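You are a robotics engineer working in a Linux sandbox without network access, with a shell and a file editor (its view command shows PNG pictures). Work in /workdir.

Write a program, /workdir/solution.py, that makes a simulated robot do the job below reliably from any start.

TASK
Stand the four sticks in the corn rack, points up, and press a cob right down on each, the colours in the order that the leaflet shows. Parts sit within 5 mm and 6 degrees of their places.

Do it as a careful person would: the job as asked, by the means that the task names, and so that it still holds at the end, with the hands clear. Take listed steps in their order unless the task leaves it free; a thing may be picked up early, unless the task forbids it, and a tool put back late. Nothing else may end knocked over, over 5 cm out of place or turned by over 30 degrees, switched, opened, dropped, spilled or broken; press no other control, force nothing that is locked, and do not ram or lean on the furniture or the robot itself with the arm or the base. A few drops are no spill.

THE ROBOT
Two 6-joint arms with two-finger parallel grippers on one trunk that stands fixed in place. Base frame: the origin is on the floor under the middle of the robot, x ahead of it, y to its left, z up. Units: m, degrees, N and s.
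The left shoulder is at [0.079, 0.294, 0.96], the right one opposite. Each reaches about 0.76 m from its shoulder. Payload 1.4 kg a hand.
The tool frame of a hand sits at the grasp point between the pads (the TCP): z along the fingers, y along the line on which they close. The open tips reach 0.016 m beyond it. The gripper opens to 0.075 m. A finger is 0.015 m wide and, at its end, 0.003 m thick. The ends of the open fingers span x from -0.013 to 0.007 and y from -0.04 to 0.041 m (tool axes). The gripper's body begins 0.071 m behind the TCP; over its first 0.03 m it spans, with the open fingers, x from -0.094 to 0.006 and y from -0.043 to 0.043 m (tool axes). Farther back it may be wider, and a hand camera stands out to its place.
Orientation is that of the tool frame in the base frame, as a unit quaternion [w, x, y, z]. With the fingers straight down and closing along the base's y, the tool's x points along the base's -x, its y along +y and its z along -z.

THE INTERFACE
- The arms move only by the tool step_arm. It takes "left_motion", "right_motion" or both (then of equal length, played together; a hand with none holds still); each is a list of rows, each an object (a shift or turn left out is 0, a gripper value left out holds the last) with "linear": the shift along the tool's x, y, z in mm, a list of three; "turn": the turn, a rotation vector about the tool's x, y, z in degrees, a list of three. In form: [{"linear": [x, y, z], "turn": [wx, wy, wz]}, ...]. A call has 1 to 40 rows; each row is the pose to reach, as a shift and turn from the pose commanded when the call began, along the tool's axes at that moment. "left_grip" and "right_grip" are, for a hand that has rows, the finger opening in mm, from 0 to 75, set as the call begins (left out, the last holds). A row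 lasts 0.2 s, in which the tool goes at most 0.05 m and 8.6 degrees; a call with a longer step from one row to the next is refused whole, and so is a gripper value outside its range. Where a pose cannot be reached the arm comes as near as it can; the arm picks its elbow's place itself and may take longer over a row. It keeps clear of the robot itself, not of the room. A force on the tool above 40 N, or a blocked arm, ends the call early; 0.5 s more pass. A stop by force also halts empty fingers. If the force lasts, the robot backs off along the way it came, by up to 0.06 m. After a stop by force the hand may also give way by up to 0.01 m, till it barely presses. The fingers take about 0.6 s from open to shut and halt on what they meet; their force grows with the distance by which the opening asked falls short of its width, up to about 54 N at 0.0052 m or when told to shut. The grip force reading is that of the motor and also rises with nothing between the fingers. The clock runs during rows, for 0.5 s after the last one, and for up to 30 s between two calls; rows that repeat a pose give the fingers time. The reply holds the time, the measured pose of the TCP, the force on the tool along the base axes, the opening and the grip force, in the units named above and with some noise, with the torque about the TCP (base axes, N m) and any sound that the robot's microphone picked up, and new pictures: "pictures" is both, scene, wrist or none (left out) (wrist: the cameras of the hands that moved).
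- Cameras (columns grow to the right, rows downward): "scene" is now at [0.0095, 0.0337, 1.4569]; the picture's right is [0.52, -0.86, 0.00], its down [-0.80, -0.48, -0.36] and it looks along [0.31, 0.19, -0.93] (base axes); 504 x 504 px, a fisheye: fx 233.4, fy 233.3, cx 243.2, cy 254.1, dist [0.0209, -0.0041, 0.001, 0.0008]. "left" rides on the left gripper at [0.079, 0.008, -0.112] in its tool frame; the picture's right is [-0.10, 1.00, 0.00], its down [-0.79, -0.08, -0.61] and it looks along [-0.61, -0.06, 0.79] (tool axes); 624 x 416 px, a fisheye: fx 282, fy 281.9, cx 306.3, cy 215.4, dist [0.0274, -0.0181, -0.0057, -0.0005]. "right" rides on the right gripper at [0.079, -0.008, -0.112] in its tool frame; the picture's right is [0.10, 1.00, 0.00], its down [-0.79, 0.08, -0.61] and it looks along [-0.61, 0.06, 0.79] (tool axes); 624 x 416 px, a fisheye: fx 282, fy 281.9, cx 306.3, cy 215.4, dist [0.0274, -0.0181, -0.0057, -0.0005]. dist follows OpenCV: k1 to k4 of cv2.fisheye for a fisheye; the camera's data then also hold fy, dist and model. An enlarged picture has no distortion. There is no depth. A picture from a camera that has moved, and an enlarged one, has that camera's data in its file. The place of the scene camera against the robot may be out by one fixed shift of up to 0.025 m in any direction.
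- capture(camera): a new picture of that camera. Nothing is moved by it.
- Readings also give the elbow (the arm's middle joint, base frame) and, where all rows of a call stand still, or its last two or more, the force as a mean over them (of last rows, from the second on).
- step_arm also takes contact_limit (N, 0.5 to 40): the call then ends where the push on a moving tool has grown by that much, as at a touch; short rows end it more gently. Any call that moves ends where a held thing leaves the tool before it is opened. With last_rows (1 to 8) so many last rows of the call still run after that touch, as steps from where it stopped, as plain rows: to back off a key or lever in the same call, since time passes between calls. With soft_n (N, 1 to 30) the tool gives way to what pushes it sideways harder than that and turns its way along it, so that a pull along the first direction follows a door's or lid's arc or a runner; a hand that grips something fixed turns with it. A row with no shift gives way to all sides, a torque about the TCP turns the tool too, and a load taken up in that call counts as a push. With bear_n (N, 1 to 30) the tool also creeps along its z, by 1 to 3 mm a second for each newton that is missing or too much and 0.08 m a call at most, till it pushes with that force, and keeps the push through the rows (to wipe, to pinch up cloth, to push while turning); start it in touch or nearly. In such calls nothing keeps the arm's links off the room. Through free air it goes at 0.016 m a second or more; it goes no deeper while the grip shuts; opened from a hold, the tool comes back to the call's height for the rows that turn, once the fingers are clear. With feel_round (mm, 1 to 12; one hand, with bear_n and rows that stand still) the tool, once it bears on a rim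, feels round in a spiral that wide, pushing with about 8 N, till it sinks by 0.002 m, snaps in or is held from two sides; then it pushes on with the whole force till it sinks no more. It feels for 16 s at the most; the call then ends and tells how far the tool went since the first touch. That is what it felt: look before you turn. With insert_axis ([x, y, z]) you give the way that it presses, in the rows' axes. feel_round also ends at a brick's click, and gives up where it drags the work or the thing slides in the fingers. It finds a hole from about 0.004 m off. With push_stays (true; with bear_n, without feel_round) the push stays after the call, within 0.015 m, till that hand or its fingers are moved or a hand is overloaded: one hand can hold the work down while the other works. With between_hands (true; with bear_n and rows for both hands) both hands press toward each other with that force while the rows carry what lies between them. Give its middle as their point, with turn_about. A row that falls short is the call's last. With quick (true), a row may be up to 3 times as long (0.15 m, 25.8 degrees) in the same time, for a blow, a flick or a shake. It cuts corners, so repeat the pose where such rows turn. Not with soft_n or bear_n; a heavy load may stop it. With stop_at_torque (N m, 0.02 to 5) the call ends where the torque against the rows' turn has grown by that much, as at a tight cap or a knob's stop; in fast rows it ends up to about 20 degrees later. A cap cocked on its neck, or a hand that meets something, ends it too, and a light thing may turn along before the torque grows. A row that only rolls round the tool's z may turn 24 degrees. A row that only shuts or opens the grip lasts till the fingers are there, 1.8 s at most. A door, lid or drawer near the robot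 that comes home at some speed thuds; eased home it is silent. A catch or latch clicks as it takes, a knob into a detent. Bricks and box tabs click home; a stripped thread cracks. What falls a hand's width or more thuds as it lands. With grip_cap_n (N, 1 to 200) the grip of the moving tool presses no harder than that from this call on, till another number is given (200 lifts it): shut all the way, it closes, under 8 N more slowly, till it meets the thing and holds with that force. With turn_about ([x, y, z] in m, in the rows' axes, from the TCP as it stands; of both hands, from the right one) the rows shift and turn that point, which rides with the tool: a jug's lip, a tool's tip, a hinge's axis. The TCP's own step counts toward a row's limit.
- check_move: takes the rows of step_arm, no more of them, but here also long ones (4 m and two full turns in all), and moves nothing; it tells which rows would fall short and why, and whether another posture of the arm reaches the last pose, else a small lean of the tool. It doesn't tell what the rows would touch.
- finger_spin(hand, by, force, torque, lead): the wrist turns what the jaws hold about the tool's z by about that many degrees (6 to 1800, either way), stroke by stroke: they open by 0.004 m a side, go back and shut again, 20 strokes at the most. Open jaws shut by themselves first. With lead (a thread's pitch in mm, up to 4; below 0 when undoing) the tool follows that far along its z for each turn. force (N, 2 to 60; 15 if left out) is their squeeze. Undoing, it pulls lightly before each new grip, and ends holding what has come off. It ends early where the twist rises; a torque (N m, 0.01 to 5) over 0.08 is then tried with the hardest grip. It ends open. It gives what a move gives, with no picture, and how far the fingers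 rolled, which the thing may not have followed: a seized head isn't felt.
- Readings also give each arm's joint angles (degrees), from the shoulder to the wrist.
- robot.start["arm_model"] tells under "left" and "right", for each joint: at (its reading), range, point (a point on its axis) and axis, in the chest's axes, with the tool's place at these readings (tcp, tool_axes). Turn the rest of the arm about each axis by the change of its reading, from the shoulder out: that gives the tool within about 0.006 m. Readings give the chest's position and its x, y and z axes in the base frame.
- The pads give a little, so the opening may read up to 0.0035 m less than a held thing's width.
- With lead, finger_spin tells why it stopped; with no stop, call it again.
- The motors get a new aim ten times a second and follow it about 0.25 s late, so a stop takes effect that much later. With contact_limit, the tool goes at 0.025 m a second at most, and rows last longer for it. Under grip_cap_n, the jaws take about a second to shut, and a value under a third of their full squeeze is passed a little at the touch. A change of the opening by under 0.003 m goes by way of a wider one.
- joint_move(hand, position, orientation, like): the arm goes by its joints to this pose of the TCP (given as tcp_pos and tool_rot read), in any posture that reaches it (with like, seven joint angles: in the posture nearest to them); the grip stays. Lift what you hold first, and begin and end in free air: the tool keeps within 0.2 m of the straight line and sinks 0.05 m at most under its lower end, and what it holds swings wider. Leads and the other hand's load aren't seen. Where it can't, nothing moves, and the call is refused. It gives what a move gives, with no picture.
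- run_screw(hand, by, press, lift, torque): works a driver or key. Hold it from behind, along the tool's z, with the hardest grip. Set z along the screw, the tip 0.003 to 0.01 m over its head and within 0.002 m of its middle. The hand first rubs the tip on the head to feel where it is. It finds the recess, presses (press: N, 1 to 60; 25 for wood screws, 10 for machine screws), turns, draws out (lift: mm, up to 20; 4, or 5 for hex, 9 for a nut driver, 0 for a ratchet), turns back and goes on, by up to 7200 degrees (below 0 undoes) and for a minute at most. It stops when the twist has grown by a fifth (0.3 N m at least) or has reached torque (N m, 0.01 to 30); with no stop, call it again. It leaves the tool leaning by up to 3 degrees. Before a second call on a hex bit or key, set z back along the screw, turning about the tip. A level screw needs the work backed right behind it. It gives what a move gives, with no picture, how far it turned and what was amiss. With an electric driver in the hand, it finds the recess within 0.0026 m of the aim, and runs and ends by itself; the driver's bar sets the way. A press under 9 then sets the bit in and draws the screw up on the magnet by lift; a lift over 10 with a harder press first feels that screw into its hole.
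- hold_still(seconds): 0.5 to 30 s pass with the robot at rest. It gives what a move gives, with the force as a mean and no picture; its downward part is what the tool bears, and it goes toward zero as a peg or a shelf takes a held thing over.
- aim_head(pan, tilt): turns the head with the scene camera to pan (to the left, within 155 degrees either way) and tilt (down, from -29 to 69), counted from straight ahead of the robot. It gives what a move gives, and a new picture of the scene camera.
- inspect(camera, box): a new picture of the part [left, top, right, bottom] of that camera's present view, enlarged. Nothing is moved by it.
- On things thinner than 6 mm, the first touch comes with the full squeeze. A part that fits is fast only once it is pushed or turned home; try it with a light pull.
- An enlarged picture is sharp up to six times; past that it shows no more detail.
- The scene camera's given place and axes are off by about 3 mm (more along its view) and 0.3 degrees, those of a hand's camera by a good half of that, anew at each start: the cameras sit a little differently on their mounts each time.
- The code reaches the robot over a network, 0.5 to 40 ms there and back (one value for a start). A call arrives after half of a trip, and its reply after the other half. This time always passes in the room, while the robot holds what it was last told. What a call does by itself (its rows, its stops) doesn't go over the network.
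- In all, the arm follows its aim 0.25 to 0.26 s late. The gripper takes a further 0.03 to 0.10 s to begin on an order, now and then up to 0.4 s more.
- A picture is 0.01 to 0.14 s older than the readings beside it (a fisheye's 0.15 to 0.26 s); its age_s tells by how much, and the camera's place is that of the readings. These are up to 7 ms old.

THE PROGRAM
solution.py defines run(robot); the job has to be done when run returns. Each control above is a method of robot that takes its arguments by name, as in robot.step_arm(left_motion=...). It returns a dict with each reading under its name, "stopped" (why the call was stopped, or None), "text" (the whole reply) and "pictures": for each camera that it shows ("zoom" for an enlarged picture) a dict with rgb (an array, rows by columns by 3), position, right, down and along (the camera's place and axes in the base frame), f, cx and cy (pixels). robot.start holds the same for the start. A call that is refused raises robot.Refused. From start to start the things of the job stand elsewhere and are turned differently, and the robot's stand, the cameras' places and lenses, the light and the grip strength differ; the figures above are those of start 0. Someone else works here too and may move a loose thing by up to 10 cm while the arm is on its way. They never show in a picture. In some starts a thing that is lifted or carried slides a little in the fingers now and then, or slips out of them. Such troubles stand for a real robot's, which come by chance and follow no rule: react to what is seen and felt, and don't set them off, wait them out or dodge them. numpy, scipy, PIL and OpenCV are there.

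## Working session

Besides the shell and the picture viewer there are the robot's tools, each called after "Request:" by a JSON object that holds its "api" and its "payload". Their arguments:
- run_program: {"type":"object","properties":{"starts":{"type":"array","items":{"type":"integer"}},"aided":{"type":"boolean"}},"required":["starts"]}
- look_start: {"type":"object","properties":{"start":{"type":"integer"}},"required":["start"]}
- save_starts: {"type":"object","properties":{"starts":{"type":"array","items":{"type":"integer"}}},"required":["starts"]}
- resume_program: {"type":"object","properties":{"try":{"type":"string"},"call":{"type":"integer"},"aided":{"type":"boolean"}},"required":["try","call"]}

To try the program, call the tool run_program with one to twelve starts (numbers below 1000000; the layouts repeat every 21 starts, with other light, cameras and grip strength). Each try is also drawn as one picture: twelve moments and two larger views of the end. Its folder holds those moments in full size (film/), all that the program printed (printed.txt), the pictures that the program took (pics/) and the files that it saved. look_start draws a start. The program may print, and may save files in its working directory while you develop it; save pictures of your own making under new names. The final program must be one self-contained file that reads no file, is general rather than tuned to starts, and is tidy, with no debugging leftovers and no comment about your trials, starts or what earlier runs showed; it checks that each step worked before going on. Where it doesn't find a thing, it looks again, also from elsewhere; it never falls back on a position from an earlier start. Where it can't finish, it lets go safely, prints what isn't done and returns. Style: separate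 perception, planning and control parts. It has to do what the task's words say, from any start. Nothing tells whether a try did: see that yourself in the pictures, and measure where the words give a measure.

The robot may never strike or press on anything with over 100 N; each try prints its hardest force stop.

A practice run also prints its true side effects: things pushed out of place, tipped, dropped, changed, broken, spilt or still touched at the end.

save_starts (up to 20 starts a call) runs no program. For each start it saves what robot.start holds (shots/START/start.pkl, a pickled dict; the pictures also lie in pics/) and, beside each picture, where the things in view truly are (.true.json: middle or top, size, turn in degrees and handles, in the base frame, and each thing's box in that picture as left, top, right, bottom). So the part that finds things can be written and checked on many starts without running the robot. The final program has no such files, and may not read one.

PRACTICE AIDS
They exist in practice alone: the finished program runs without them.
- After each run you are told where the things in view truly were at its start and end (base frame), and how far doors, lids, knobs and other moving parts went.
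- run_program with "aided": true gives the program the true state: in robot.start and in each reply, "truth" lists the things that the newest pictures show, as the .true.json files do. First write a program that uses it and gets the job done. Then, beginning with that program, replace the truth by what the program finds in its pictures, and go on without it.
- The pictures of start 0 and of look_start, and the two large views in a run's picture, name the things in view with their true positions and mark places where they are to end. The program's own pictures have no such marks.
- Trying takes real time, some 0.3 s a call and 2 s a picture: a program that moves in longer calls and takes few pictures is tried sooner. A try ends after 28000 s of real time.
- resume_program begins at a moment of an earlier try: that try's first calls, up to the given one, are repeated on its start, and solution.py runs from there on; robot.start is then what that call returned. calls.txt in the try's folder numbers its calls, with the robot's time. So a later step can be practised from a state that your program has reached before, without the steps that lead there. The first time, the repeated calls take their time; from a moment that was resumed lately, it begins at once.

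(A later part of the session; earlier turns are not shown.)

```bash
cd /workdir/dev; cat parts/60_body.py parts/80_job.py
```

```text
# ======================================================================================
# Control: the arms and cameras
# ======================================================================================

FRICTION_LAG = np.array([0.25, 0.95, 0.4, 0.45, 0.35, 0.33]) * DEG     # by which a joint trails its aim
STIFFNESS = np.array([80, 80, 80, 10, 10, 10])      # of the joints, in N m for a radian
VIEW_DOUBT = np.diag(np.r_[np.full(3, 0.003), np.full(3, 0.3 * DEG)] ** 2)     # beyond what calibration knows of


def straining(hand, q, force, point):
    """By how much the joints' aims must lead them for the arm to push with a point of the tool's frame."""
    return force @ slopes(lambda q: apply(forward(hand, q), point), q) / STIFFNESS


class Body:
    """The robot, spoken to in true poses and joint angles."""

    def __init__(self, robot):
        self.robot, self.reply = robot, robot.start
        self.calibration = Calibration()
        self.aim = {hand: self.read_joints(hand) for hand in HANDS}
        self.way = {hand: np.zeros(6) for hand in HANDS}        # in which each joint went last
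        self.load = dict.fromkeys(HANDS)
        self.lenses = dict(robot.start["pictures"])
        self.mounts = {hand: inverse(self.read_pose(hand)) @ camera_pose(self.lenses[hand]) for hand in HANDS}

    def read_pose(self, hand):
        w, x, y, z = self.reply[f"{hand}_tool_rot"]
        return pose_of(self.reply[f"{hand}_tcp_pos"], Rotation.from_quat([x, y, z, w]).as_matrix())

    def read_joints(self, hand):
        """The joint readings, sharpened by the tool's position, which is read more finely."""
        q = joints_from_reading(hand, self.reply[f"{hand}_joint angles"])
        moves = slopes(lambda q: forward(hand, q)[:3, 3], q)
        miss = self.reply[f"{hand}_tcp_pos"] - forward(hand, q)[:3, 3]
        return q + moves.T @ np.linalg.solve(moves @ moves.T + 0.06 ** 2 * np.eye(3), miss)

    def joints(self, hand):
        q = self.read_joints(hand)
        return q + self.calibration.joint_errors(hand, q)

    def pose(self, hand):
        return forward(hand, self.joints(hand))

    def opening(self, hand):
        return self.reply[f"{hand}_gripper_width"]

    def balls(self, hand):
        return arm_balls(hand, self.joints(hand), self.opening(hand), self.load[hand])

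    def holds(self, hand):
        load = self.load[hand]
        return load is not None and self.opening(hand) > load.part.shape.radius

    def held(self, hand):
        """The part in a hand, with its pose brought up to date."""
        load = self.load[hand]
        load.part.pose = self.pose(hand) @ load.seat
        return load.part

    def carrying(self, hand, q):
        """The lead of the aims that bears a hand's load."""
        load = self.load[hand]
        if load is None:
            return np.zeros(6)
        return straining(hand, q, load.part.shape.weight * Z, apply(load.seat, 0.45 * load.part.shape.length * Z))

    def as_read(self, hand, q):
        return q - self.calibration.joint_errors(hand, q - self.calibration.joint_errors(hand, q))

    def play(self, hand, aims, **options):
        """Send joint aims as rows of tool poses; returns why the robot stopped early, if it did."""
        for first in range(0, len(aims), 40):
            part = np.array(aims[first:first + 40])
            steps = difference(forward(hand, self.aim[hand]), forward(hand, part))
            rows = [{"linear": (step[:3] * 1000).tolist(), "turn": (step[3:] / DEG).tolist()} for step in steps]
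            self.reply = self.robot.step_arm(**{f"{hand}_motion": rows}, **options)
            self.aim[hand] = part[-1]
            if self.reply["stopped"]:
                self.aim[hand], self.way[hand] = self.read_joints(hand), np.zeros(6)
                return self.reply["stopped"]
        return None

    def paced(self, hand, aims, stride=0.035):
        """The aims, with as many put between them as the limits of a row call for."""
        rows, last = [], self.aim[hand]
        for aim in aims:
            probe = forward(hand, np.linspace(last, aim, 9))
            steps = 8 * difference(probe[:-1], probe[1:])
            need = max(np.linalg.norm(steps[:, :3], axis=1).max() / stride,
                       np.linalg.norm(steps[:, 3:], axis=1).max() / (7 * DEG), np.abs(aim - last).max() / (6 * DEG))
            rows += list(np.linspace(last, aim, int(need) + 2)[1:])
            last = aim
        return rows

    def leading(self, hand, waypoints):
        """Aims that make the joints pass the true waypoints in spite of their friction."""
        aims, last = [], self.read_joints(hand)
        for q in self.as_read(hand, np.array(waypoints)):
            self.way[hand] = np.where(np.abs(q - last) > 0.02 * DEG, np.sign(q - last), self.way[hand])
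            aims.append(q + self.way[hand] * FRICTION_LAG + self.carrying(hand, q))
            last = q
        return aims

    def follow(self, hand, waypoints, stride=0.035, **options):
        rows = self.paced(hand, self.leading(hand, waypoints), stride)
        return self.play(hand, rows + rows[-1:], **options)

    def glide(self, hand, pose, stride=0.02, **options):
        """Move the tool along a straight line."""
        here = self.pose(hand)
        step = difference(here, pose)
        count = int(max(np.linalg.norm(step[:3]) / (0.8 * stride), np.linalg.norm(step[3:]) / (5 * DEG))) + 1
        q = solve_joints(hand, between(here, pose, np.arange(1, count + 1) / count))
        return self.play(hand, self.paced(hand, self.leading(hand, q), 0.045), **options)

    def creep(self, hand, pose, tolerance, rounds=8):
        """Work the tool to a pose in small steps, against the friction; returns the shift that is still missing."""
        for _ in range(rounds):
            miss = difference(self.pose(hand), pose)
            if np.linalg.norm(miss[:3]) < tolerance and np.linalg.norm(miss[3:]) < 0.8 * DEG:
                break
            here = self.joints(hand)
            if self.play(hand, self.paced(hand, [self.aim[hand] + 0.8 * (solve_joints(hand, pose) - here)])):
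                break
        return pose[:3, 3] - self.pose(hand)[:3, 3]

    def push(self, hand, force, point):
        """Push with a point of the tool's frame for a moment, and ease off again."""
        q = self.read_joints(hand)
        aims = np.linspace(self.aim[hand], q + straining(hand, q, force, point), 5)[1:]
        self.play(hand, self.paced(hand, aims) + [aims[-1]] * 2)
        self.relax(hand)

    def relax(self, hand):
        self.play(hand, self.paced(hand, [self.read_joints(hand)], stride=0.02))
        self.way[hand] = np.zeros(6)

    def set_load(self, hand, load):
        """Note what a hand holds now, and let its aim make up for the change of weight."""
        q = self.read_joints(hand)
        before = self.carrying(hand, q)
        self.load[hand] = load
        change = self.carrying(hand, q) - before
        if change.any():
            self.play(hand, self.paced(hand, [self.aim[hand] + change]))

    def grip(self, hand, opening):
        if abs(self.opening(hand) - opening) > 0.002:
            self.play(hand, [self.aim[hand]], **{f"{hand}_grip": 1000 * opening})

    def turn_head(self, pan, tilt):
        self.reply = self.robot.aim_head(pan=pan / DEG, tilt=tilt / DEG)
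        self.lenses["scene"] = self.reply["pictures"]["scene"]

    def place(self, view):
        view.pose = self.calibration.camera(view)
        view.doubt = self.calibration.doubt_against_rack(view) + VIEW_DOUBT
        return view

    def look(self, camera, points, margin=0.2):
        """An enlarged view that shows these points with some margin, as far as the camera sees them."""
        lens = self.lenses[camera]
        if camera == "scene":
            joints, read = None, camera_pose(lens)
        else:
            self.reply = self.robot.hold_still(seconds=0.5)
            joints, read = self.read_joints(camera), self.read_pose(camera) @ self.mounts[camera]
        pixels = fisheye_pixels(lens, apply(inverse(self.calibration.camera(Eye(camera, joints, read))), points))
        size = np.array(lens["rgb"].shape[1::-1])
        half = np.clip(np.ptp(pixels, axis=0).max() * (0.5 + margin), size[0] / 12, size[1] / 2 - 1)
        middle = np.clip((pixels.min(0) + pixels.max(0)) / 2, half, size - half - 1)
        box = [int(v) for v in np.r_[middle - half, middle + half]]
        return self.place(View(camera, self.robot.inspect(camera=camera, box=box)["pictures"]["zoom"], joints))


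# ======================================================================================
# Control: the job
# ======================================================================================

ATTEMPTS = 6
SEATING_FORCE = 9.0


@dataclass
class Aim:
    """What the cameras tell of the way into a hole or on to a stick, by the working arm's readings."""
    mouth: np.ndarray           # the point at which the held part's foot has to enter
    home: np.ndarray            # where its foot has to end
    up: np.ndarray
    doubt: float                # of the foot's place beside the mouth
    fit: Fit


def poised(tool, seat, foot, axis):
    """The tool pose, near this one, that holds a part with its foot at a point and along an axis."""
    part = tool @ seat
    return pose_of(foot, swing(part[:3, 2], axis) @ part[:3, :3]) @ inverse(seat)


class Job:
    """Takes the parts, one after the other, from where they lie to their places."""

    def __init__(self, robot):
        self.body = Body(robot)
        self.site = Site(self.body)
        self.taken_from = None

    def do(self):
        self.site.survey()
        for number in range(len(RACK_HOLES)):
            self.supply("wood", number)
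        for number, colour in enumerate(self.site.order):
            if (STICK, number) in self.site.placed:
                self.supply(colour, number)

    def holder(self):
        return next((hand for hand in HANDS if self.body.load[hand]), None)

    def supply(self, colour, number):
        """Put a part of this colour in its place at a hole, trying again if a step fails."""
        site, shape = self.site, shape_of(colour)
        for _ in range(ATTEMPTS):
            try:
                goal = part_pose(site.hole(number) + shape.seat * Z, Z)
                stick = [site.placed[STICK, number]] if shape is COB else []
                if self.holder() is None:
                    self.fetch(colour, goal, stick)
                route = Route(site.room(without=stick), shape, goal)
                for _ in range(3):
                    hand = self.holder()
                    grip = inverse(self.body.load[hand].seat)[None]
                    if route.direct(hand, grip)[0] + 0.2 > route.onward(hand, grip).max():
                        break
                    self.pass_over(hand, route)
                self.set_in(self.holder(), number, goal, stick)
                return
            except Trouble as trouble:
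                print(f"{name_of(colour)} for hole {number + 1}: {trouble}")
                self.get_clear()
        self.lay_down()

    def get_clear(self):
        """After a failed step, take the hands out of any tight spot."""
        for hand in HANDS:
            try:
                self.site.check_move(hand, None)
                if self.site.room(hand).clearance(hand, self.body.joints(hand), self.body.opening(hand), self.body.load[hand]) < 0.015:
                    self.site.draw_back(hand)
            except Trouble as trouble:
                print(trouble)

    def lay_down(self):
        pass

    # ---- picking up

    def fetch(self, colour, goal, stick):
        site = self.site
        parts = site.find(colour)
        for part in parts:
            route = Route(site.room(without=stick + [part]), part.shape, goal)
            try:
                hand, grip = plan_pick(site.room(without=[part]), part, route)
            except Trouble:
                if part is parts[-1]:
                    raise
            else:
                return self.pick(hand, part, grip)

    def close_on(self, hand, part):
        """Shut the fingers; if they don't find the part between them, open them again."""
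        self.body.grip(hand, 0.0)
        if not 1.1 * part.shape.radius < self.body.opening(hand) < 2 * part.shape.radius + 0.004:
            self.body.grip(hand, HANDLING[part.shape].opening)
            raise Trouble(f"the {hand} hand missed the {part}")

    def pick(self, hand, part, grip):
        body, site, handling = self.body, self.site, HANDLING[part.shape]
        body.grip(hand, WIDE_OPEN)
        site.go(hand, solve_joints(hand, backed(part.pose @ grip, STAND_OFF)))
        view = body.look(hand, part.ends, margin=0.3)
        seen = [other for other in site.parts_in(view, part.colour, part.middle, 0.022) if other.axis @ part.axis > 0.97]
        if not seen:
            raise Trouble(f"the {part} is not where it was")
        part.pose = seen[0].pose
        tool = part.pose @ grip
        body.grip(hand, handling.opening)
        site.glide(hand, backed(tool, 0.03))
        body.creep(hand, backed(tool, 0.03), 0.002, rounds=4)
        site.glide(hand, backed(tool, 0.004))
        if np.linalg.norm(body.creep(hand, tool, 0.0015, rounds=4)) > 0.008:
            raise Trouble(f"something keeps the {hand} hand from the {part}")
        self.close_on(hand, part)
        site.lying.remove(part)
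        self.taken_from = part.pose.copy()
        body.set_load(hand, Load(part, inverse(body.pose(hand)) @ part.pose))
        site.draw_back(hand)
        self.look_at_load(hand, [hand])

    # ---- held parts

    def fit_load(self, hand, views, others=(), anchors=None):
        """Fit a hand's load, and other parts, to views of which the first is that hand's; its seat is renewed."""
        load = self.body.load[hand]
        for looseness in (1.0, 3.0):
            guess = Guess(replace(self.body.held(hand)), held_doubt(load.seat, looseness), hand)
            fit = Fit(views, list(others) + [guess], self.site.hidden, anchors)
            if fit.agreement(len(others), 0) > 0.6:
                load.seat = inverse(self.body.pose(hand)) @ fit.as_seen(0, fit.part_pose(len(others)))
                return fit
        self.site.check_move(hand, None)
        raise Trouble(f"the {load.part} in the {hand} hand cannot be made out")

    def look_at_load(self, hand, cameras):
        ends = self.body.held(hand).ends
        return self.fit_load(hand, [self.body.look(camera, ends, margin=0.25) for camera in cameras])

    def pass_over(self, giver, route):
        body, site, taker = self.body, self.site, OTHER[giver]
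        load = body.load[giver]
        part, opening = load.part, HANDLING[load.part.shape].opening
        place = np.array([np.clip(self.taken_from[0, 3] + 0.04, 0.42, 0.52), 0.0, site.rack[2, 3] + 0.17])
        q, grip = plan_hand_over(site.room(), giver, load, route, place)
        site.park(taker)
        site.go(giver, q)
        body.grip(taker, WIDE_OPEN)
        site.go(taker, solve_joints(taker, backed(body.held(giver).pose @ grip, STAND_OFF)))
        fit = self.look_at_load(giver, [giver, taker])
        if fit.agreement(0, 1) < 0.6:
            raise Trouble(f"the {taker} hand does not see the {part}")
        if hand_gaps(part.shape, inverse(load.seat), grip) < 0.003:
            raise Trouble(f"the {part} has slid too far to be passed as planned")
        pose, giving = fit.as_seen(1, fit.part_pose(0)), body.pose(giver)
        body.grip(taker, opening)
        site.glide(taker, backed(pose @ grip, 0.035))
        body.creep(taker, backed(pose @ grip, 0.035), 0.002, rounds=4)
        site.glide(taker, backed(pose @ grip, 0.002))
        miss = body.creep(taker, pose @ grip, 0.0015, rounds=5)
        if np.linalg.norm(miss) > 0.006 or np.linalg.norm(difference(giving, body.pose(giver))[:3]) > 0.006:
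            raise Trouble(f"the hands are in each other's way at the {part}")
        site.check_move(giver, None)
        self.close_on(taker, part)
        body.set_load(giver, None)
        body.set_load(taker, Load(part, inverse(body.pose(taker)) @ pose))
        body.grip(giver, opening)
        site.draw_back(giver)
        site.check_move(taker, None)
        self.look_at_load(taker, [taker])

    # ---- setting in

    def take_aim(self, hand, number, stick, cameras):
        """Measure the held part against its hole, or against its stick."""
        body, site = self.body, self.site
        part, hole = body.held(hand), site.hole(number)
        sought = np.r_[part.ends, [hole + 0.02 * Z * (1 if stick else -1)]]
        views = [body.look(camera, sought, margin=0.12) for camera in cameras]
        if stick:
            standing = Part(STICK, part_pose(hole + STICK.seat * Z, Z))
            fit = self.fit_load(hand, views, [Guess(standing, pose_doubt(0.001, 2 * DEG, -STICK.seat / 2))])
        else:
            marks = {v: find_hole(view, hole) for v, view in enumerate(views)}
            fit = self.fit_load(hand, views, anchors={v: found for v, found in marks.items() if found})

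        def mouth(state=None):
            return apply(fit.part_pose(0, state), STICK.length * Z) if stick else hole

        home = apply(fit.part_pose(0), -STICK.seat / 2 * Z) - STICK.seat / 2 * Z if stick else hole
        doubt = fit.doubt_of(lambda state: (fit.part_pose(len(stick), state)[:3, 3] - mouth(state))[:2])
        frame = fit.as_seen(0, np.eye(4))
        return Aim(apply(frame, mouth()), apply(frame, home + part.shape.seat * Z), frame[:3, 2],
                   np.sqrt(np.trace(doubt)), fit)

    def post_watch(self, hand, number, stick, eyes):
        """Send the other hand to where it sees the hole, or the stick's point, from another side than these eyes."""
        helper, site = OTHER[hand], self.site
        mouth = site.hole(number) + (STICK.length + STICK.seat if stick else 0.0) * Z
        part, seat = self.body.held(hand), self.body.load[hand].seat
        stages = [arm_balls(hand, solve_joints(hand, poised(self.body.pose(hand), seat, mouth + height * Z, Z)), WIDE_OPEN)
                  for height in (0.03, 0.0, -0.04)]
        room = replace(site.room(without=stick), other_arm=tuple(map(np.concatenate, zip(*stages))))
        wanted = mouth + np.outer(np.linspace(-0.08 if stick else 0, part.shape.length, 14), Z)
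        self.body.grip(helper, WIDE_OPEN)
        site.go(helper, plan_watch(room, helper, mouth + np.outer([0.002, 0.012], Z), wanted, eyes))

    def line_up(self, hand, number, stick):
        """Bring the held part's foot just over its hole, or over its stick's point."""
        body, load = self.body, self.body.load[hand]
        tolerance = 0.0012 if stick else 0.0007
        cameras = [hand, OTHER[hand]]
        eyes = [apply(body.pose(hand), CAMERA_SEAT[hand])]
        self.post_watch(hand, number, stick, eyes)
        doubts = 0
        for _ in range(8):
            aim = self.take_aim(hand, number, stick, cameras)
            part = body.held(hand)
            offset = part.at(0) - aim.mouth
            height, aside = offset @ aim.up, np.linalg.norm(np.cross(offset, aim.up))
            sure = aim.doubt < tolerance
            if sure and aside < 2 * tolerance and height < 0.009 and angle_between(part.axis, aim.up) < 2 * DEG:
                return aim
            if not sure and height < 0.018:
                doubts += 1
                if doubts == 1:
                    cameras.append("scene")
                else:
                    eyes.append(apply(body.pose(OTHER[hand]), CAMERA_SEAT[OTHER[hand]]))
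                    self.post_watch(hand, number, stick, eyes)
            over = poised(body.pose(hand), load.seat, aim.mouth + (0.006 if aim.doubt < 0.002 else 0.012) * aim.up, aim.up)
            if np.linalg.norm(difference(body.pose(hand), over)[:3]) > 0.008:
                self.site.glide(hand, shifted(over, 0.003 * aim.up), stride=0.01)
            body.creep(hand, over, tolerance)
        raise Trouble(f"the {load.part} cannot be lined up")

    def enter(self, hand, aim):
        """Feed the part's foot in at the mouth; if it lands beside it, lift it again."""
        body, seat = self.body, self.body.load[hand].seat
        for height in (0.003, 0.0, -0.003, -0.006, -0.01):
            tool = poised(body.pose(hand), seat, aim.mouth + height * aim.up, aim.up)
            miss = body.creep(hand, tool, 0.0007 if height > 0 else 0.0012, rounds=8 if height > 0 else 4)
            if miss[2] < -0.0045:
                self.site.glide(hand, shifted(tool, (0.008 - height) * aim.up), stride=0.01)
                return False
        return True

    def set_in(self, hand, number, goal, stick):
        body, site, load = self.body, self.site, self.body.load[hand]
        part = load.part
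        tools, scores = best_placing(site.room(without=stick), hand, inverse(load.seat)[None], part.shape, goal)
        if scores[0] <= 0:
            raise Trouble(f"the {hand} hand cannot bring the {part} to its place")
        site.park(OTHER[hand])
        site.go(hand, solve_joints(hand, shifted(tools[0], HANDLING[part.shape].travel * Z)))
        for _ in range(3):
            aim = self.line_up(hand, number, stick)
            if self.enter(hand, aim):
                break
        else:
            raise Trouble(f"the {part} does not go in")
        home = poised(body.pose(hand), load.seat, aim.home, aim.up)
        site.glide(hand, shifted(home, 0.004 * aim.up), stride=0.008)
        body.creep(hand, shifted(home, 0.002 * aim.up), 0.0015, rounds=3)
        body.push(hand, -SEATING_FORCE * Z, load.seat[:3, 3])
        short = (body.held(hand).at(0) - aim.home) @ aim.up
        if short > 0.005:
            site.glide(hand, shifted(home, 0.052 * aim.up), stride=0.008)
            raise Trouble(f"the {part} does not go right down")
        body.creep(hand, shifted(home, short * aim.up), 0.001, rounds=5)
        body.load[hand] = None
        body.relax(hand)
        body.grip(hand, HANDLING[part.shape].opening)
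        part.pose = goal
        site.placed[part.shape, number] = part
        site.draw_back(hand)


def run(robot):
    job = Job(robot)
    job.do()
    job.site.park(*HANDS)
```

```bash
cd /workdir/dev; cat parts/70_scout.py parts/50_room.py
```

```text
# ======================================================================================
# Control: looking round and moving about
# ======================================================================================

TABLE_AREA = np.array([[0.35, 0.45, TABLE_HEIGHT_GUESS], [0.9, -0.4, TABLE_HEIGHT_GUESS]])
SEARCH_SPOTS = [(x, y) for x in (0.42, 0.7) for y in (0.3, 0.0, -0.3)]
SEARCH_RADIUS = 0.215
LYING_HEIGHT = {STICK: 0.015, COB: 0.024}       # of the axis over the table, roughly
HEAD_TURNS = np.array([[0, 48], [15, 42], [-15, 54]]) * DEG
SURVEY_LOOKS = 7


def square(middle, radius):
    return middle + radius * heading(np.arange(4) * np.pi / 2)


class Site:
    """What is known of the table, and the robot's ways of finding it out and of getting about."""

    def __init__(self, body):
        self.body, self.calibration = body, body.calibration
        self.sides = (-0.42, 0.6)
        self.leaflet, self.order = None, None
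        self.lying = []
        self.placed = {}        # by shape and number of the hole

    @property
    def rack(self):
        return self.calibration.rack()

    def hole(self, number):
        return apply(self.rack, RACK_HOLES[number])

    def room(self, hand=None, without=(), headroom=0.0):
        """The room as it is for one arm, or with no arm in it."""
        boxes = [(self.rack @ pose_of(RACK_HEIGHT / 2 * Z), np.r_[RACK_HALF, RACK_HEIGHT / 2])]
        if self.leaflet is not None:
            boxes.append((self.leaflet @ pose_of([0, LEAFLET_SIZE[1] / 2, -0.1]), np.r_[LEAFLET_SIZE / 2, 0.1] + 0.008))
        parts = [part for part in self.lying + list(self.placed.values()) if part not in without]
        return Room(self.rack[2, 3] + headroom, self.sides, boxes, parts, hand and self.body.balls(OTHER[hand]))

    def hidden(self, view, part, points):
        """Which points of a part the arms or other things hide from a view."""
        hidden = self.room(without=[other for other in self.room().parts
                                    if np.linalg.norm(other.middle - part.middle) < 0.03]).hides(view.eye, points)
        for hand in HANDS:
            hidden |= hidden_by_balls(view.eye, points, *arm_balls(hand, self.body.joints(hand), self.body.opening(hand)))
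        return hidden

    # ---- moving about

    def check_move(self, hand, stopped):
        if self.body.load[hand] and not self.body.holds(hand):
            part, self.body.load[hand] = self.body.load[hand].part, None
            raise Trouble(f"the {part} has left the {hand} hand")
        if stopped:
            raise Trouble(f"the {hand} arm was stopped ({stopped})")

    def go(self, hand, q, headroom=0.0):
        body = self.body
        if np.abs(body.joints(hand) - q).max() > 1.5 * DEG:
            path = plan_path(self.room(hand, headroom=headroom), hand, body.joints(hand), q, body.opening(hand), body.load[hand])
            self.check_move(hand, body.follow(hand, path))

    def glide(self, hand, pose, stride=0.02):
        self.check_move(hand, self.body.glide(hand, pose, stride))

    def draw_back(self, hand):
        body = self.body
        self.glide(hand, plan_retreat(self.room(hand), hand, body.pose(hand), body.opening(hand), body.load[hand]))

    def park(self, *hands, headroom=0.0):
        """Take arms out of the way, the one nearer to its place first."""
        for hand in sorted(hands, key=lambda hand: np.abs(self.body.joints(hand) - PARK[hand]).sum()):
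            self.go(hand, PARK[hand], headroom)

    # ---- the first survey

    def survey(self):
        """Find the rack, the leaflet and the parts, and calibrate the robot on the rack."""
        self.park(*HANDS, headroom=0.1)
        for pan, tilt in HEAD_TURNS:
            self.body.turn_head(pan, tilt)
            overview = self.body.look("scene", TABLE_AREA, margin=0.0)
            if self.find_rack(overview) and self.find_leaflet(overview):
                break
        else:
            raise Trouble("the rack or the leaflet is not in sight")
        for hand in HANDS:
            self.calibrate(hand)
        if label_side([sight for sight, _ in self.calibration.sights]) < 0:
            self.calibration.turn_rack_round()
        self.find_leaflet(self.body.place(overview))
        self.search_table(("wood",) + COB_COLOURS)

    def find_rack(self, overview):
        rough = spot_rack(overview, self.rack[2, 3])
        if rough is None:
            return False
        if rough[:3, 0] @ self.rack[:3, 0] < 0:
            rough = rough @ spun(np.pi)
        trial = copy.deepcopy(self.calibration)
        trial.restart_rack(rough)
        view = self.body.look("scene", apply(rough, RACK_CORNERS))
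        sight = sight_rack(view, rough, trial.doubt_against_rack(view), self.empty_holes())
        if sight is None or not trial.learn(sight):
            return False
        self.calibration = self.body.calibration = trial
        return True

    def empty_holes(self):
        return [number for number in range(len(RACK_HOLES)) if (STICK, number) not in self.placed]

    def find_leaflet(self, overview):
        leaflet = find_leaflet(overview, self.rack)
        if leaflet is None:
            return False
        self.leaflet, self.sides = leaflet, (right_edge(overview, self.rack[:3, 3]) + 0.02, self.sides[1])
        if self.order is None:
            last_picture = apply(leaflet, np.array([[0.25, 0, 0], [0.5, 0.45, 0]]) * np.r_[LEAFLET_SIZE, 0])
            self.order = (read_order(self.body.look("scene", last_picture), leaflet)
                          or read_order(self.body.look("scene", apply(leaflet, LEAFLET_CORNERS), margin=0.05), leaflet))
        return self.order is not None

    def calibrate(self, hand):
        learned = 0
        for q in survey_postures(self.room(hand, headroom=0.03), hand, self.rack, SURVEY_LOOKS):
            self.go(hand, q, headroom=0.05)
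            view = self.body.look(hand, apply(self.rack, RACK_CORNERS), margin=0.3)
            sight = sight_rack(view, self.rack, view.doubt)
            learned += sight is not None and self.calibration.learn(sight)
        self.park(hand, headroom=0.05)
        if learned < 3:
            raise Trouble(f"the {hand} camera cannot make out the rack")

    # ---- lying parts

    def parts_in(self, view, colour, around, radius):
        """The lying parts of a colour that a view shows near a point."""
        height = self.rack[2, 3] + LYING_HEIGHT[shape_of(colour)]
        standing = list(self.placed.values())
        parts = []
        for spotted in spot_parts(view, colour, np.r_[around[:2], height], radius):
            line = np.linspace(view.eye, spotted.middle, 300)
            if any(distance_to_part(line, part).min() < 0.004 for part in standing):
                continue
            on_top = view.on_level(view.project(spotted.middle), self.hole(0)[2] + spotted.shape.radius)
            if np.all(np.abs(apply(inverse(self.rack), on_top)[:2]) < RACK_HALF):
                spotted.pose = shifted(spotted.pose, on_top - spotted.middle)
            parts.append(confirm_part(view, spotted, self.hidden))
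        return [part for part in parts if part]

    def search_near(self, around, colours):
        """Bring up to date which parts of these colours lie near a point."""
        around = np.r_[around[:2], self.rack[2, 3] + 0.02]
        view = self.body.look("scene", square(around, SEARCH_RADIUS + 0.04), margin=0.0)
        for colour in colours:
            found = self.parts_in(view, colour, around, SEARCH_RADIUS)
            self.lying = found + [part for part in self.lying if part.colour != colour or (
                np.linalg.norm(part.middle - around) > SEARCH_RADIUS - 0.03
                and all(np.linalg.norm(part.middle - new.middle) > 0.02 for new in found))]

    def search_table(self, colours):
        self.lying = [part for part in self.lying if part.colour not in colours]
        for spot in SEARCH_SPOTS:
            self.search_near(spot, colours)

    def unplaced_colours(self):
        done = [part.colour for part in self.placed.values()]
        return ["wood"] * bool(self.empty_holes()) + [colour for colour in COB_COLOURS if colour not in done]

    def find(self, colour):
        """The lying parts of a colour, freshly seen, from left to right."""
        def known():
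            return sorted((part for part in self.lying if part.colour == colour), key=lambda part: -part.middle[1])

        self.park(*HANDS)
        if known():
            self.search_near(known()[0].middle, self.unplaced_colours())
        for pan, tilt in HEAD_TURNS:
            if known():
                break
            self.body.turn_head(pan, tilt)
            self.search_table(self.unplaced_colours())
        if not known():
            raise Trouble(f"no {name_of(colour)} is in sight")
        return known()


# ======================================================================================
# Planning: free space and paths
# ======================================================================================

WIDE_OPEN = 0.075

# Balls (x, y, z, radius) that cover the links, each in its own frame.
LINK_BALLS = [np.array(balls) for balls in (
    [[0, 0, 0.11, 0.045], [0, 0, 0.19, 0.045], [0, 0, 0.264, 0.052]],
    [[x, 0, 0.06, 0.04] for x in (0.06, 0.12, 0.18, 0.245)],
    [[0.037, 0, 0, 0.04], [0.074, 0, 0, 0.042]])]
PALM_BALLS = np.array([[x, y, -0.093, 0.03] for x in (-0.068, -0.02) for y in (-0.022, 0.022)]
                      + [[-0.044, 0, -0.13, 0.04], [0.015, 0, -0.125, 0.022], [0.05, 0, -0.125, 0.02],
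                         [0.088, 0, -0.122, 0.022]])
FINGER_BALLS = np.array([[x, y, z, radius] for xs, y, z, radius in (
    ((-0.01, -0.04, -0.068), 0.014, -0.06, 0.017), ((-0.008, -0.03, -0.052), 0.012, -0.042, 0.015),
    ((-0.005, -0.031), 0.007, -0.023, 0.012), ((-0.002, -0.02), 0.003, -0.006, 0.009),
    ((-0.004,), 0.001, 0.008, 0.009)) for x in xs])
HAND_START = sum(len(balls) for balls in LINK_BALLS)
FINGERS_START = HAND_START + len(PALM_BALLS)
LOAD_START = FINGERS_START + 2 * len(FINGER_BALLS)
TRUNK = ((pose_of([-0.05, 0, 0.45]), np.array([0.17, 0.36, 0.48])),
         (pose_of([-0.03, 0, 1.2]), np.array([0.11, 0.09, 0.35])))


@dataclass
class Load:
    """A part in a hand, with its pose in the tool's frame."""
    part: Part
    seat: np.ndarray


def hand_balls(opening):
    finger = FINGER_BALLS + [0, opening / 2, 0, 0]
    return np.concatenate([PALM_BALLS, finger, finger * [1, -1, 1, 1]])


def carried(pose, balls):
    return apply(pose, balls[:, :3]), balls[:, 3]


def arm_balls(hand, q, opening, load=None):
    """Middles and radii of the balls that cover an arm and what it holds."""
    frames = link_frames(hand, q)
    tool = hand_balls(opening)
    if load:
        shape = load.part.shape
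        heights = np.linspace(shape.radius, shape.length - shape.radius / 2, 7)
        tool = np.r_[tool, np.c_[apply(load.seat, np.outer(heights, Z)), shape.radius_at(heights) + 0.001]]
    middles, radii = zip(*map(carried, frames[:3] + frames[-1:], LINK_BALLS + [tool]))
    return np.concatenate(middles, -2), np.concatenate(radii)


def gaps_between(a, b):
    """Gap from each ball of one set to the nearest ball of another."""
    return (np.linalg.norm(a[0][..., :, None, :] - b[0][..., None, :, :], axis=-1) - b[1]).min(-1) - a[1]


def distance_to_box(points, pose, half):
    beyond = np.abs((points - pose[:3, 3]) @ pose[:3, :3]) - half
    return np.linalg.norm(np.maximum(beyond, 0), axis=-1) + np.minimum(beyond.max(-1), 0)


def distance_to_part(points, part):
    shape = part.shape
    height = np.clip((points - part.pose[:3, 3]) @ part.axis, shape.radius / 2, shape.length - shape.radius / 2)
    return np.linalg.norm(points - part.at(height), axis=-1) - shape.radius_at(height)


def hidden_by_balls(eye, points, middles, radii):
    """Which points have one of the balls between them and the eye."""
    away = np.linalg.norm(middles - eye, axis=1) > radii + 0.025
    rays, offsets = points - eye, middles[away] - eye
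    share = np.clip(offsets @ rays.T / np.sum(rays ** 2, 1), 0, 1)
    return (np.linalg.norm(share[..., None] * rays - offsets[:, None], axis=-1) < 0.9 * radii[away, None]).any(0)


@dataclass
class Room:
    """What an arm has to keep clear of."""
    table: float = TABLE_HEIGHT_GUESS
    sides: tuple = (-0.4, 0.5)      # the arms stay between these values of y
    boxes: tuple = ()
    parts: tuple = ()
    other_arm: tuple = None

    def gaps(self, hand, q, opening, load=None, reaching=False):
        """Gap between each ball of the arm and the nearest obstacle; reaching fingers may touch the table."""
        middles, radii = arm_balls(hand, q, opening, load)
        distance = middles[..., 2] - self.table - CLUTTER_HEIGHT
        if reaching:
            distance[..., FINGERS_START:] += CLUTTER_HEIGHT + 0.012
        distance = np.minimum(distance, np.minimum(middles[..., 1] - self.sides[0], self.sides[1] - middles[..., 1]))
        for box in self.boxes:
            distance = np.minimum(distance, distance_to_box(middles, *box))
        for part in self.parts:
            distance = np.minimum(distance, distance_to_part(middles, part))
        gaps = distance - radii
        gaps[..., :3] = np.maximum(gaps[..., :3], 0.03)     # the upper arm can hardly get out of the way
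        if self.other_arm is not None:
            gaps = np.minimum(gaps, gaps_between((middles, radii), self.other_arm))
        far = (middles[..., HAND_START:, :], radii[HAND_START:])
        own = [distance_to_box(far[0], *box) - far[1] for box in TRUNK]
        own.append(gaps_between(far, (middles[..., :5, :], radii[:5])))
        gaps[..., HAND_START:] = np.minimum(gaps[..., HAND_START:], np.min(own, 0))
        return gaps

    def hides(self, eye, points):
        """Which points lie in or behind the rack or one of the room's cobs."""
        line = points[:, None] + np.linspace(0, 0.6, 16)[:, None] * (eye - points[:, None])
        depths = [distance_to_box(line, *box) for box in self.boxes[:1]]
        depths += [distance_to_part(line, part) for part in self.parts if part.shape is COB]
        return np.any([(depth < 0.001).any(1) for depth in depths] + [np.zeros(len(points), bool)], 0)

    def clearance(self, hand, q, opening, load=None):
        return self.gaps(hand, q, opening, load).min(-1)


def plan_path(room, hand, start, goal, opening, load=None, margin=0.025):
    """Joint waypoints from start to goal that keep clear of the room."""
    random = np.random.default_rng(0)

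    def passable(ends, vias):
        """Whether the way from one end to each via is free; near the end it may be as tight as the end."""
        fractions = np.linspace(0, 1, 15)[:, None]
        q = ends + fractions * (vias[:, None] - ends)
        gaps = room.gaps(hand, q, opening, load)
        gone = np.linalg.norm(forward(hand, q)[..., :3, 3] - forward(hand, ends)[:3, 3], axis=-1)
        wanted = np.minimum(margin, room.gaps(hand, ends, opening, load) - 0.002 + 0.1 * gone[..., None])
        return (gaps >= wanted).all((1, 2))

    def cost(a, b):
        return np.linalg.norm((a - b) * [1, 1, 0.8, 0.5, 0.4, 0.3], axis=-1)

    middle = (start + goal) / 2
    if passable(start, middle[None])[0] and passable(goal, middle[None])[0]:
        return [goal]
    leaving, arriving = [], []
    for spread in (0.15, 0.3, 0.5, 0.8):
        vias = start + random.uniform(0, 1, (400, 1)) * (goal - start) + random.normal(0, spread, (400, 6))
        vias = vias[joint_room(vias) > 3 * DEG]
        vias = vias[room.clearance(hand, vias, opening, load) > margin]
        if not len(vias):
            continue
        out, back = passable(start, vias), passable(goal, vias)
        if (out & back).any():
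            vias = vias[out & back]
            return [vias[np.argmin(cost(start, vias) + cost(vias, goal))], goal]
        leaving += list(vias[out])
        arriving += list(vias[back])
    if arriving:
        arriving = np.array(arriving)
        for first in sorted(leaving, key=lambda q: cost(start, q))[:25]:
            seconds = arriving[passable(first, arriving)]
            if len(seconds):
                return [first, seconds[np.argmin(cost(first, seconds) + cost(seconds, goal))], goal]
    raise Trouble(f"no free path for the {hand} arm")


CAMERA_SEAT = {hand: np.array([0.079, 0.008 * SIGN[hand], -0.112]) for hand in HANDS}
CAMERA_TILT = 37.7 * DEG        # between the tool's z and the hand camera's axis


def viewpoint(hand, target, distance, azimuth, elevation, ahead=17 * DEG, roll=0.0):
    """Tool pose whose camera sees the target from there, by the given angle ahead of its axis."""
    sight = tool_axes(azimuth, elevation, roll)
    rot = sight @ turn(1, CAMERA_TILT - ahead)
    return pose_of(target - sight[..., 2] * np.asarray(distance)[..., None] - rot @ CAMERA_SEAT[hand], rot)


def survey_postures(room, hand, rack, count):
    """Postures, as unlike each other as can be, from which a hand's camera sees the whole rack."""
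    random = np.random.default_rng(1)
    n = 3000
    target = apply(rack, RACK_HEIGHT * Z)
    ahead = target - ARM_ROOT[hand]
    distance = random.uniform(0.24, 0.5, n)
    poses = viewpoint(hand, target + random.normal(0, [0.04, 0.04, 0], (n, 3)), distance,
                      np.arctan2(ahead[1], ahead[0]) + random.uniform(-45, 45, n) * DEG,
                      random.uniform(28, 70, n) * DEG, roll=random.uniform(-50, 50, n) * DEG)
    q = solve_joints(hand, poses)
    seen = apply(inverse(poses), apply(rack, RACK_CORNERS)) - CAMERA_SEAT[hand]
    rise = np.arctan2(seen[..., 0], seen[..., 2]) + CAMERA_TILT
    good = ((joint_room(q) > 6 * DEG) & (room.clearance(hand, q, WIDE_OPEN) > 0.05)
            & (rise.min(1) > -3 * DEG) & (rise.max(1) < 36 * DEG)
            & (angle_between(seen, turn(1, -CAMERA_TILT) @ Z).max(1) < 44 * DEG))
    if good.sum() < count:
        raise Trouble(f"the {hand} hand cannot look at the rack")
    q, distance, rise = q[good], distance[good], rise[good]
    chosen = [np.argmin(np.abs(rise - 18 * DEG).max(1) + np.abs(distance - 0.42) + 0.2 * np.abs(q[:, 4:]).sum(1))]
    while len(chosen) < count:
        chosen.append(np.linalg.norm(q[:, None] - q[chosen], axis=-1).min(1).argmax())
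    tour, left = [chosen[0]], chosen[1:]
    while left:
        tour.append(min(left, key=lambda k: np.abs(q[k] - q[tour[-1]]).max()))
        left.remove(tour[-1])
    return q[tour]


def plan_watch(room, hand, vital, wanted, eyes):
    """Posture from which a hand's camera sees the vital points, and most of the wanted ones, from a new side."""
    random = np.random.default_rng(4)
    n = 6000
    target = vital.mean(0)
    azimuth, distance = random.uniform(-120, 120, n) * DEG, random.uniform(0.18, 0.55, n)
    elevation, roll = random.uniform(11, 45, n) * DEG, random.normal(0, 8, n) * DEG
    poses = viewpoint(hand, target, distance, azimuth, elevation, random.uniform(12, 26, n) * DEG, roll)
    q = solve_joints(hand, poses)
    novelty = np.min([np.abs(np.sin(azimuth - np.arctan2(*(target - eye)[1::-1]))) for eye in eyes], 0)
    merit = novelty - 1.2 * distance - 0.5 * elevation - 0.3 * np.abs(roll)
    chosen = np.flatnonzero(joint_room(q) > 5 * DEG)
    chosen = chosen[room.clearance(hand, q[chosen], WIDE_OPEN) > 0.035]
    points = np.r_[vital, wanted]
    best = (-np.inf, None)
    for k in chosen[np.argsort(-merit[chosen])]:
        if merit[k] < best[0]:
            break
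        eye = apply(poses[k], CAMERA_SEAT[hand])
        lines = eye + np.linspace(0, 1.4, 90)[:, None, None] * (vital - eye)
        if any((distance_to_part(lines if part.shape is STICK else lines[:64], part) < 0.01).any() for part in room.parts):
            continue
        hidden = (hidden_by_balls(eye, points, room.other_arm[0], room.other_arm[1] + 0.004)
                  | hidden_by_balls(eye, points, *carried(poses[k], hand_balls(WIDE_OPEN))) | room.hides(eye, points))
        if not hidden[:len(vital)].any() and merit[k] - 0.5 * hidden.mean() > best[0]:
            best = (merit[k] - 0.5 * hidden.mean(), q[k])
    if best[1] is None:
        raise Trouble(f"the {hand} hand finds no place to watch from")
    return best[1]


def plan_retreat(room, hand, pose, opening, load=None, distance=0.07):
    """Tool pose to draw back to in a straight line, with the fingers sliding along what lies between them."""
    ways = turn(1, np.arange(-90, 91, 10) * DEG) @ -Z @ pose[:3, :3].T
    ways = np.r_[ways, [Z]] if load else ways
    steps = np.linspace(0, distance, 8)[:, None, None] * ways
    q = solve_joints(hand, shifted(pose, steps))
    gaps = room.gaps(hand, q, opening, load)
    scraping = np.minimum(gaps - np.minimum(gaps[0], 0.015), 0).min((0, 2))
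    merit = (np.minimum(gaps[-1].min(-1), 0.04) + 3 * scraping + 0.3 * np.minimum(joint_room(q[1:]).min(0), 3 * DEG)
             + (0.03 if load else 0.005) * ways[:, 2])
    return shifted(pose, steps[-1, merit.argmax()])


PARK = {"left": solve_joints("left", pose_of([0.24, 0.42, 1.0], tool_axes(25 * DEG, 85 * DEG))),
        "right": solve_joints("right", pose_of([0.24, -0.3, 1.0], tool_axes(0.0, 85 * DEG)))}
```

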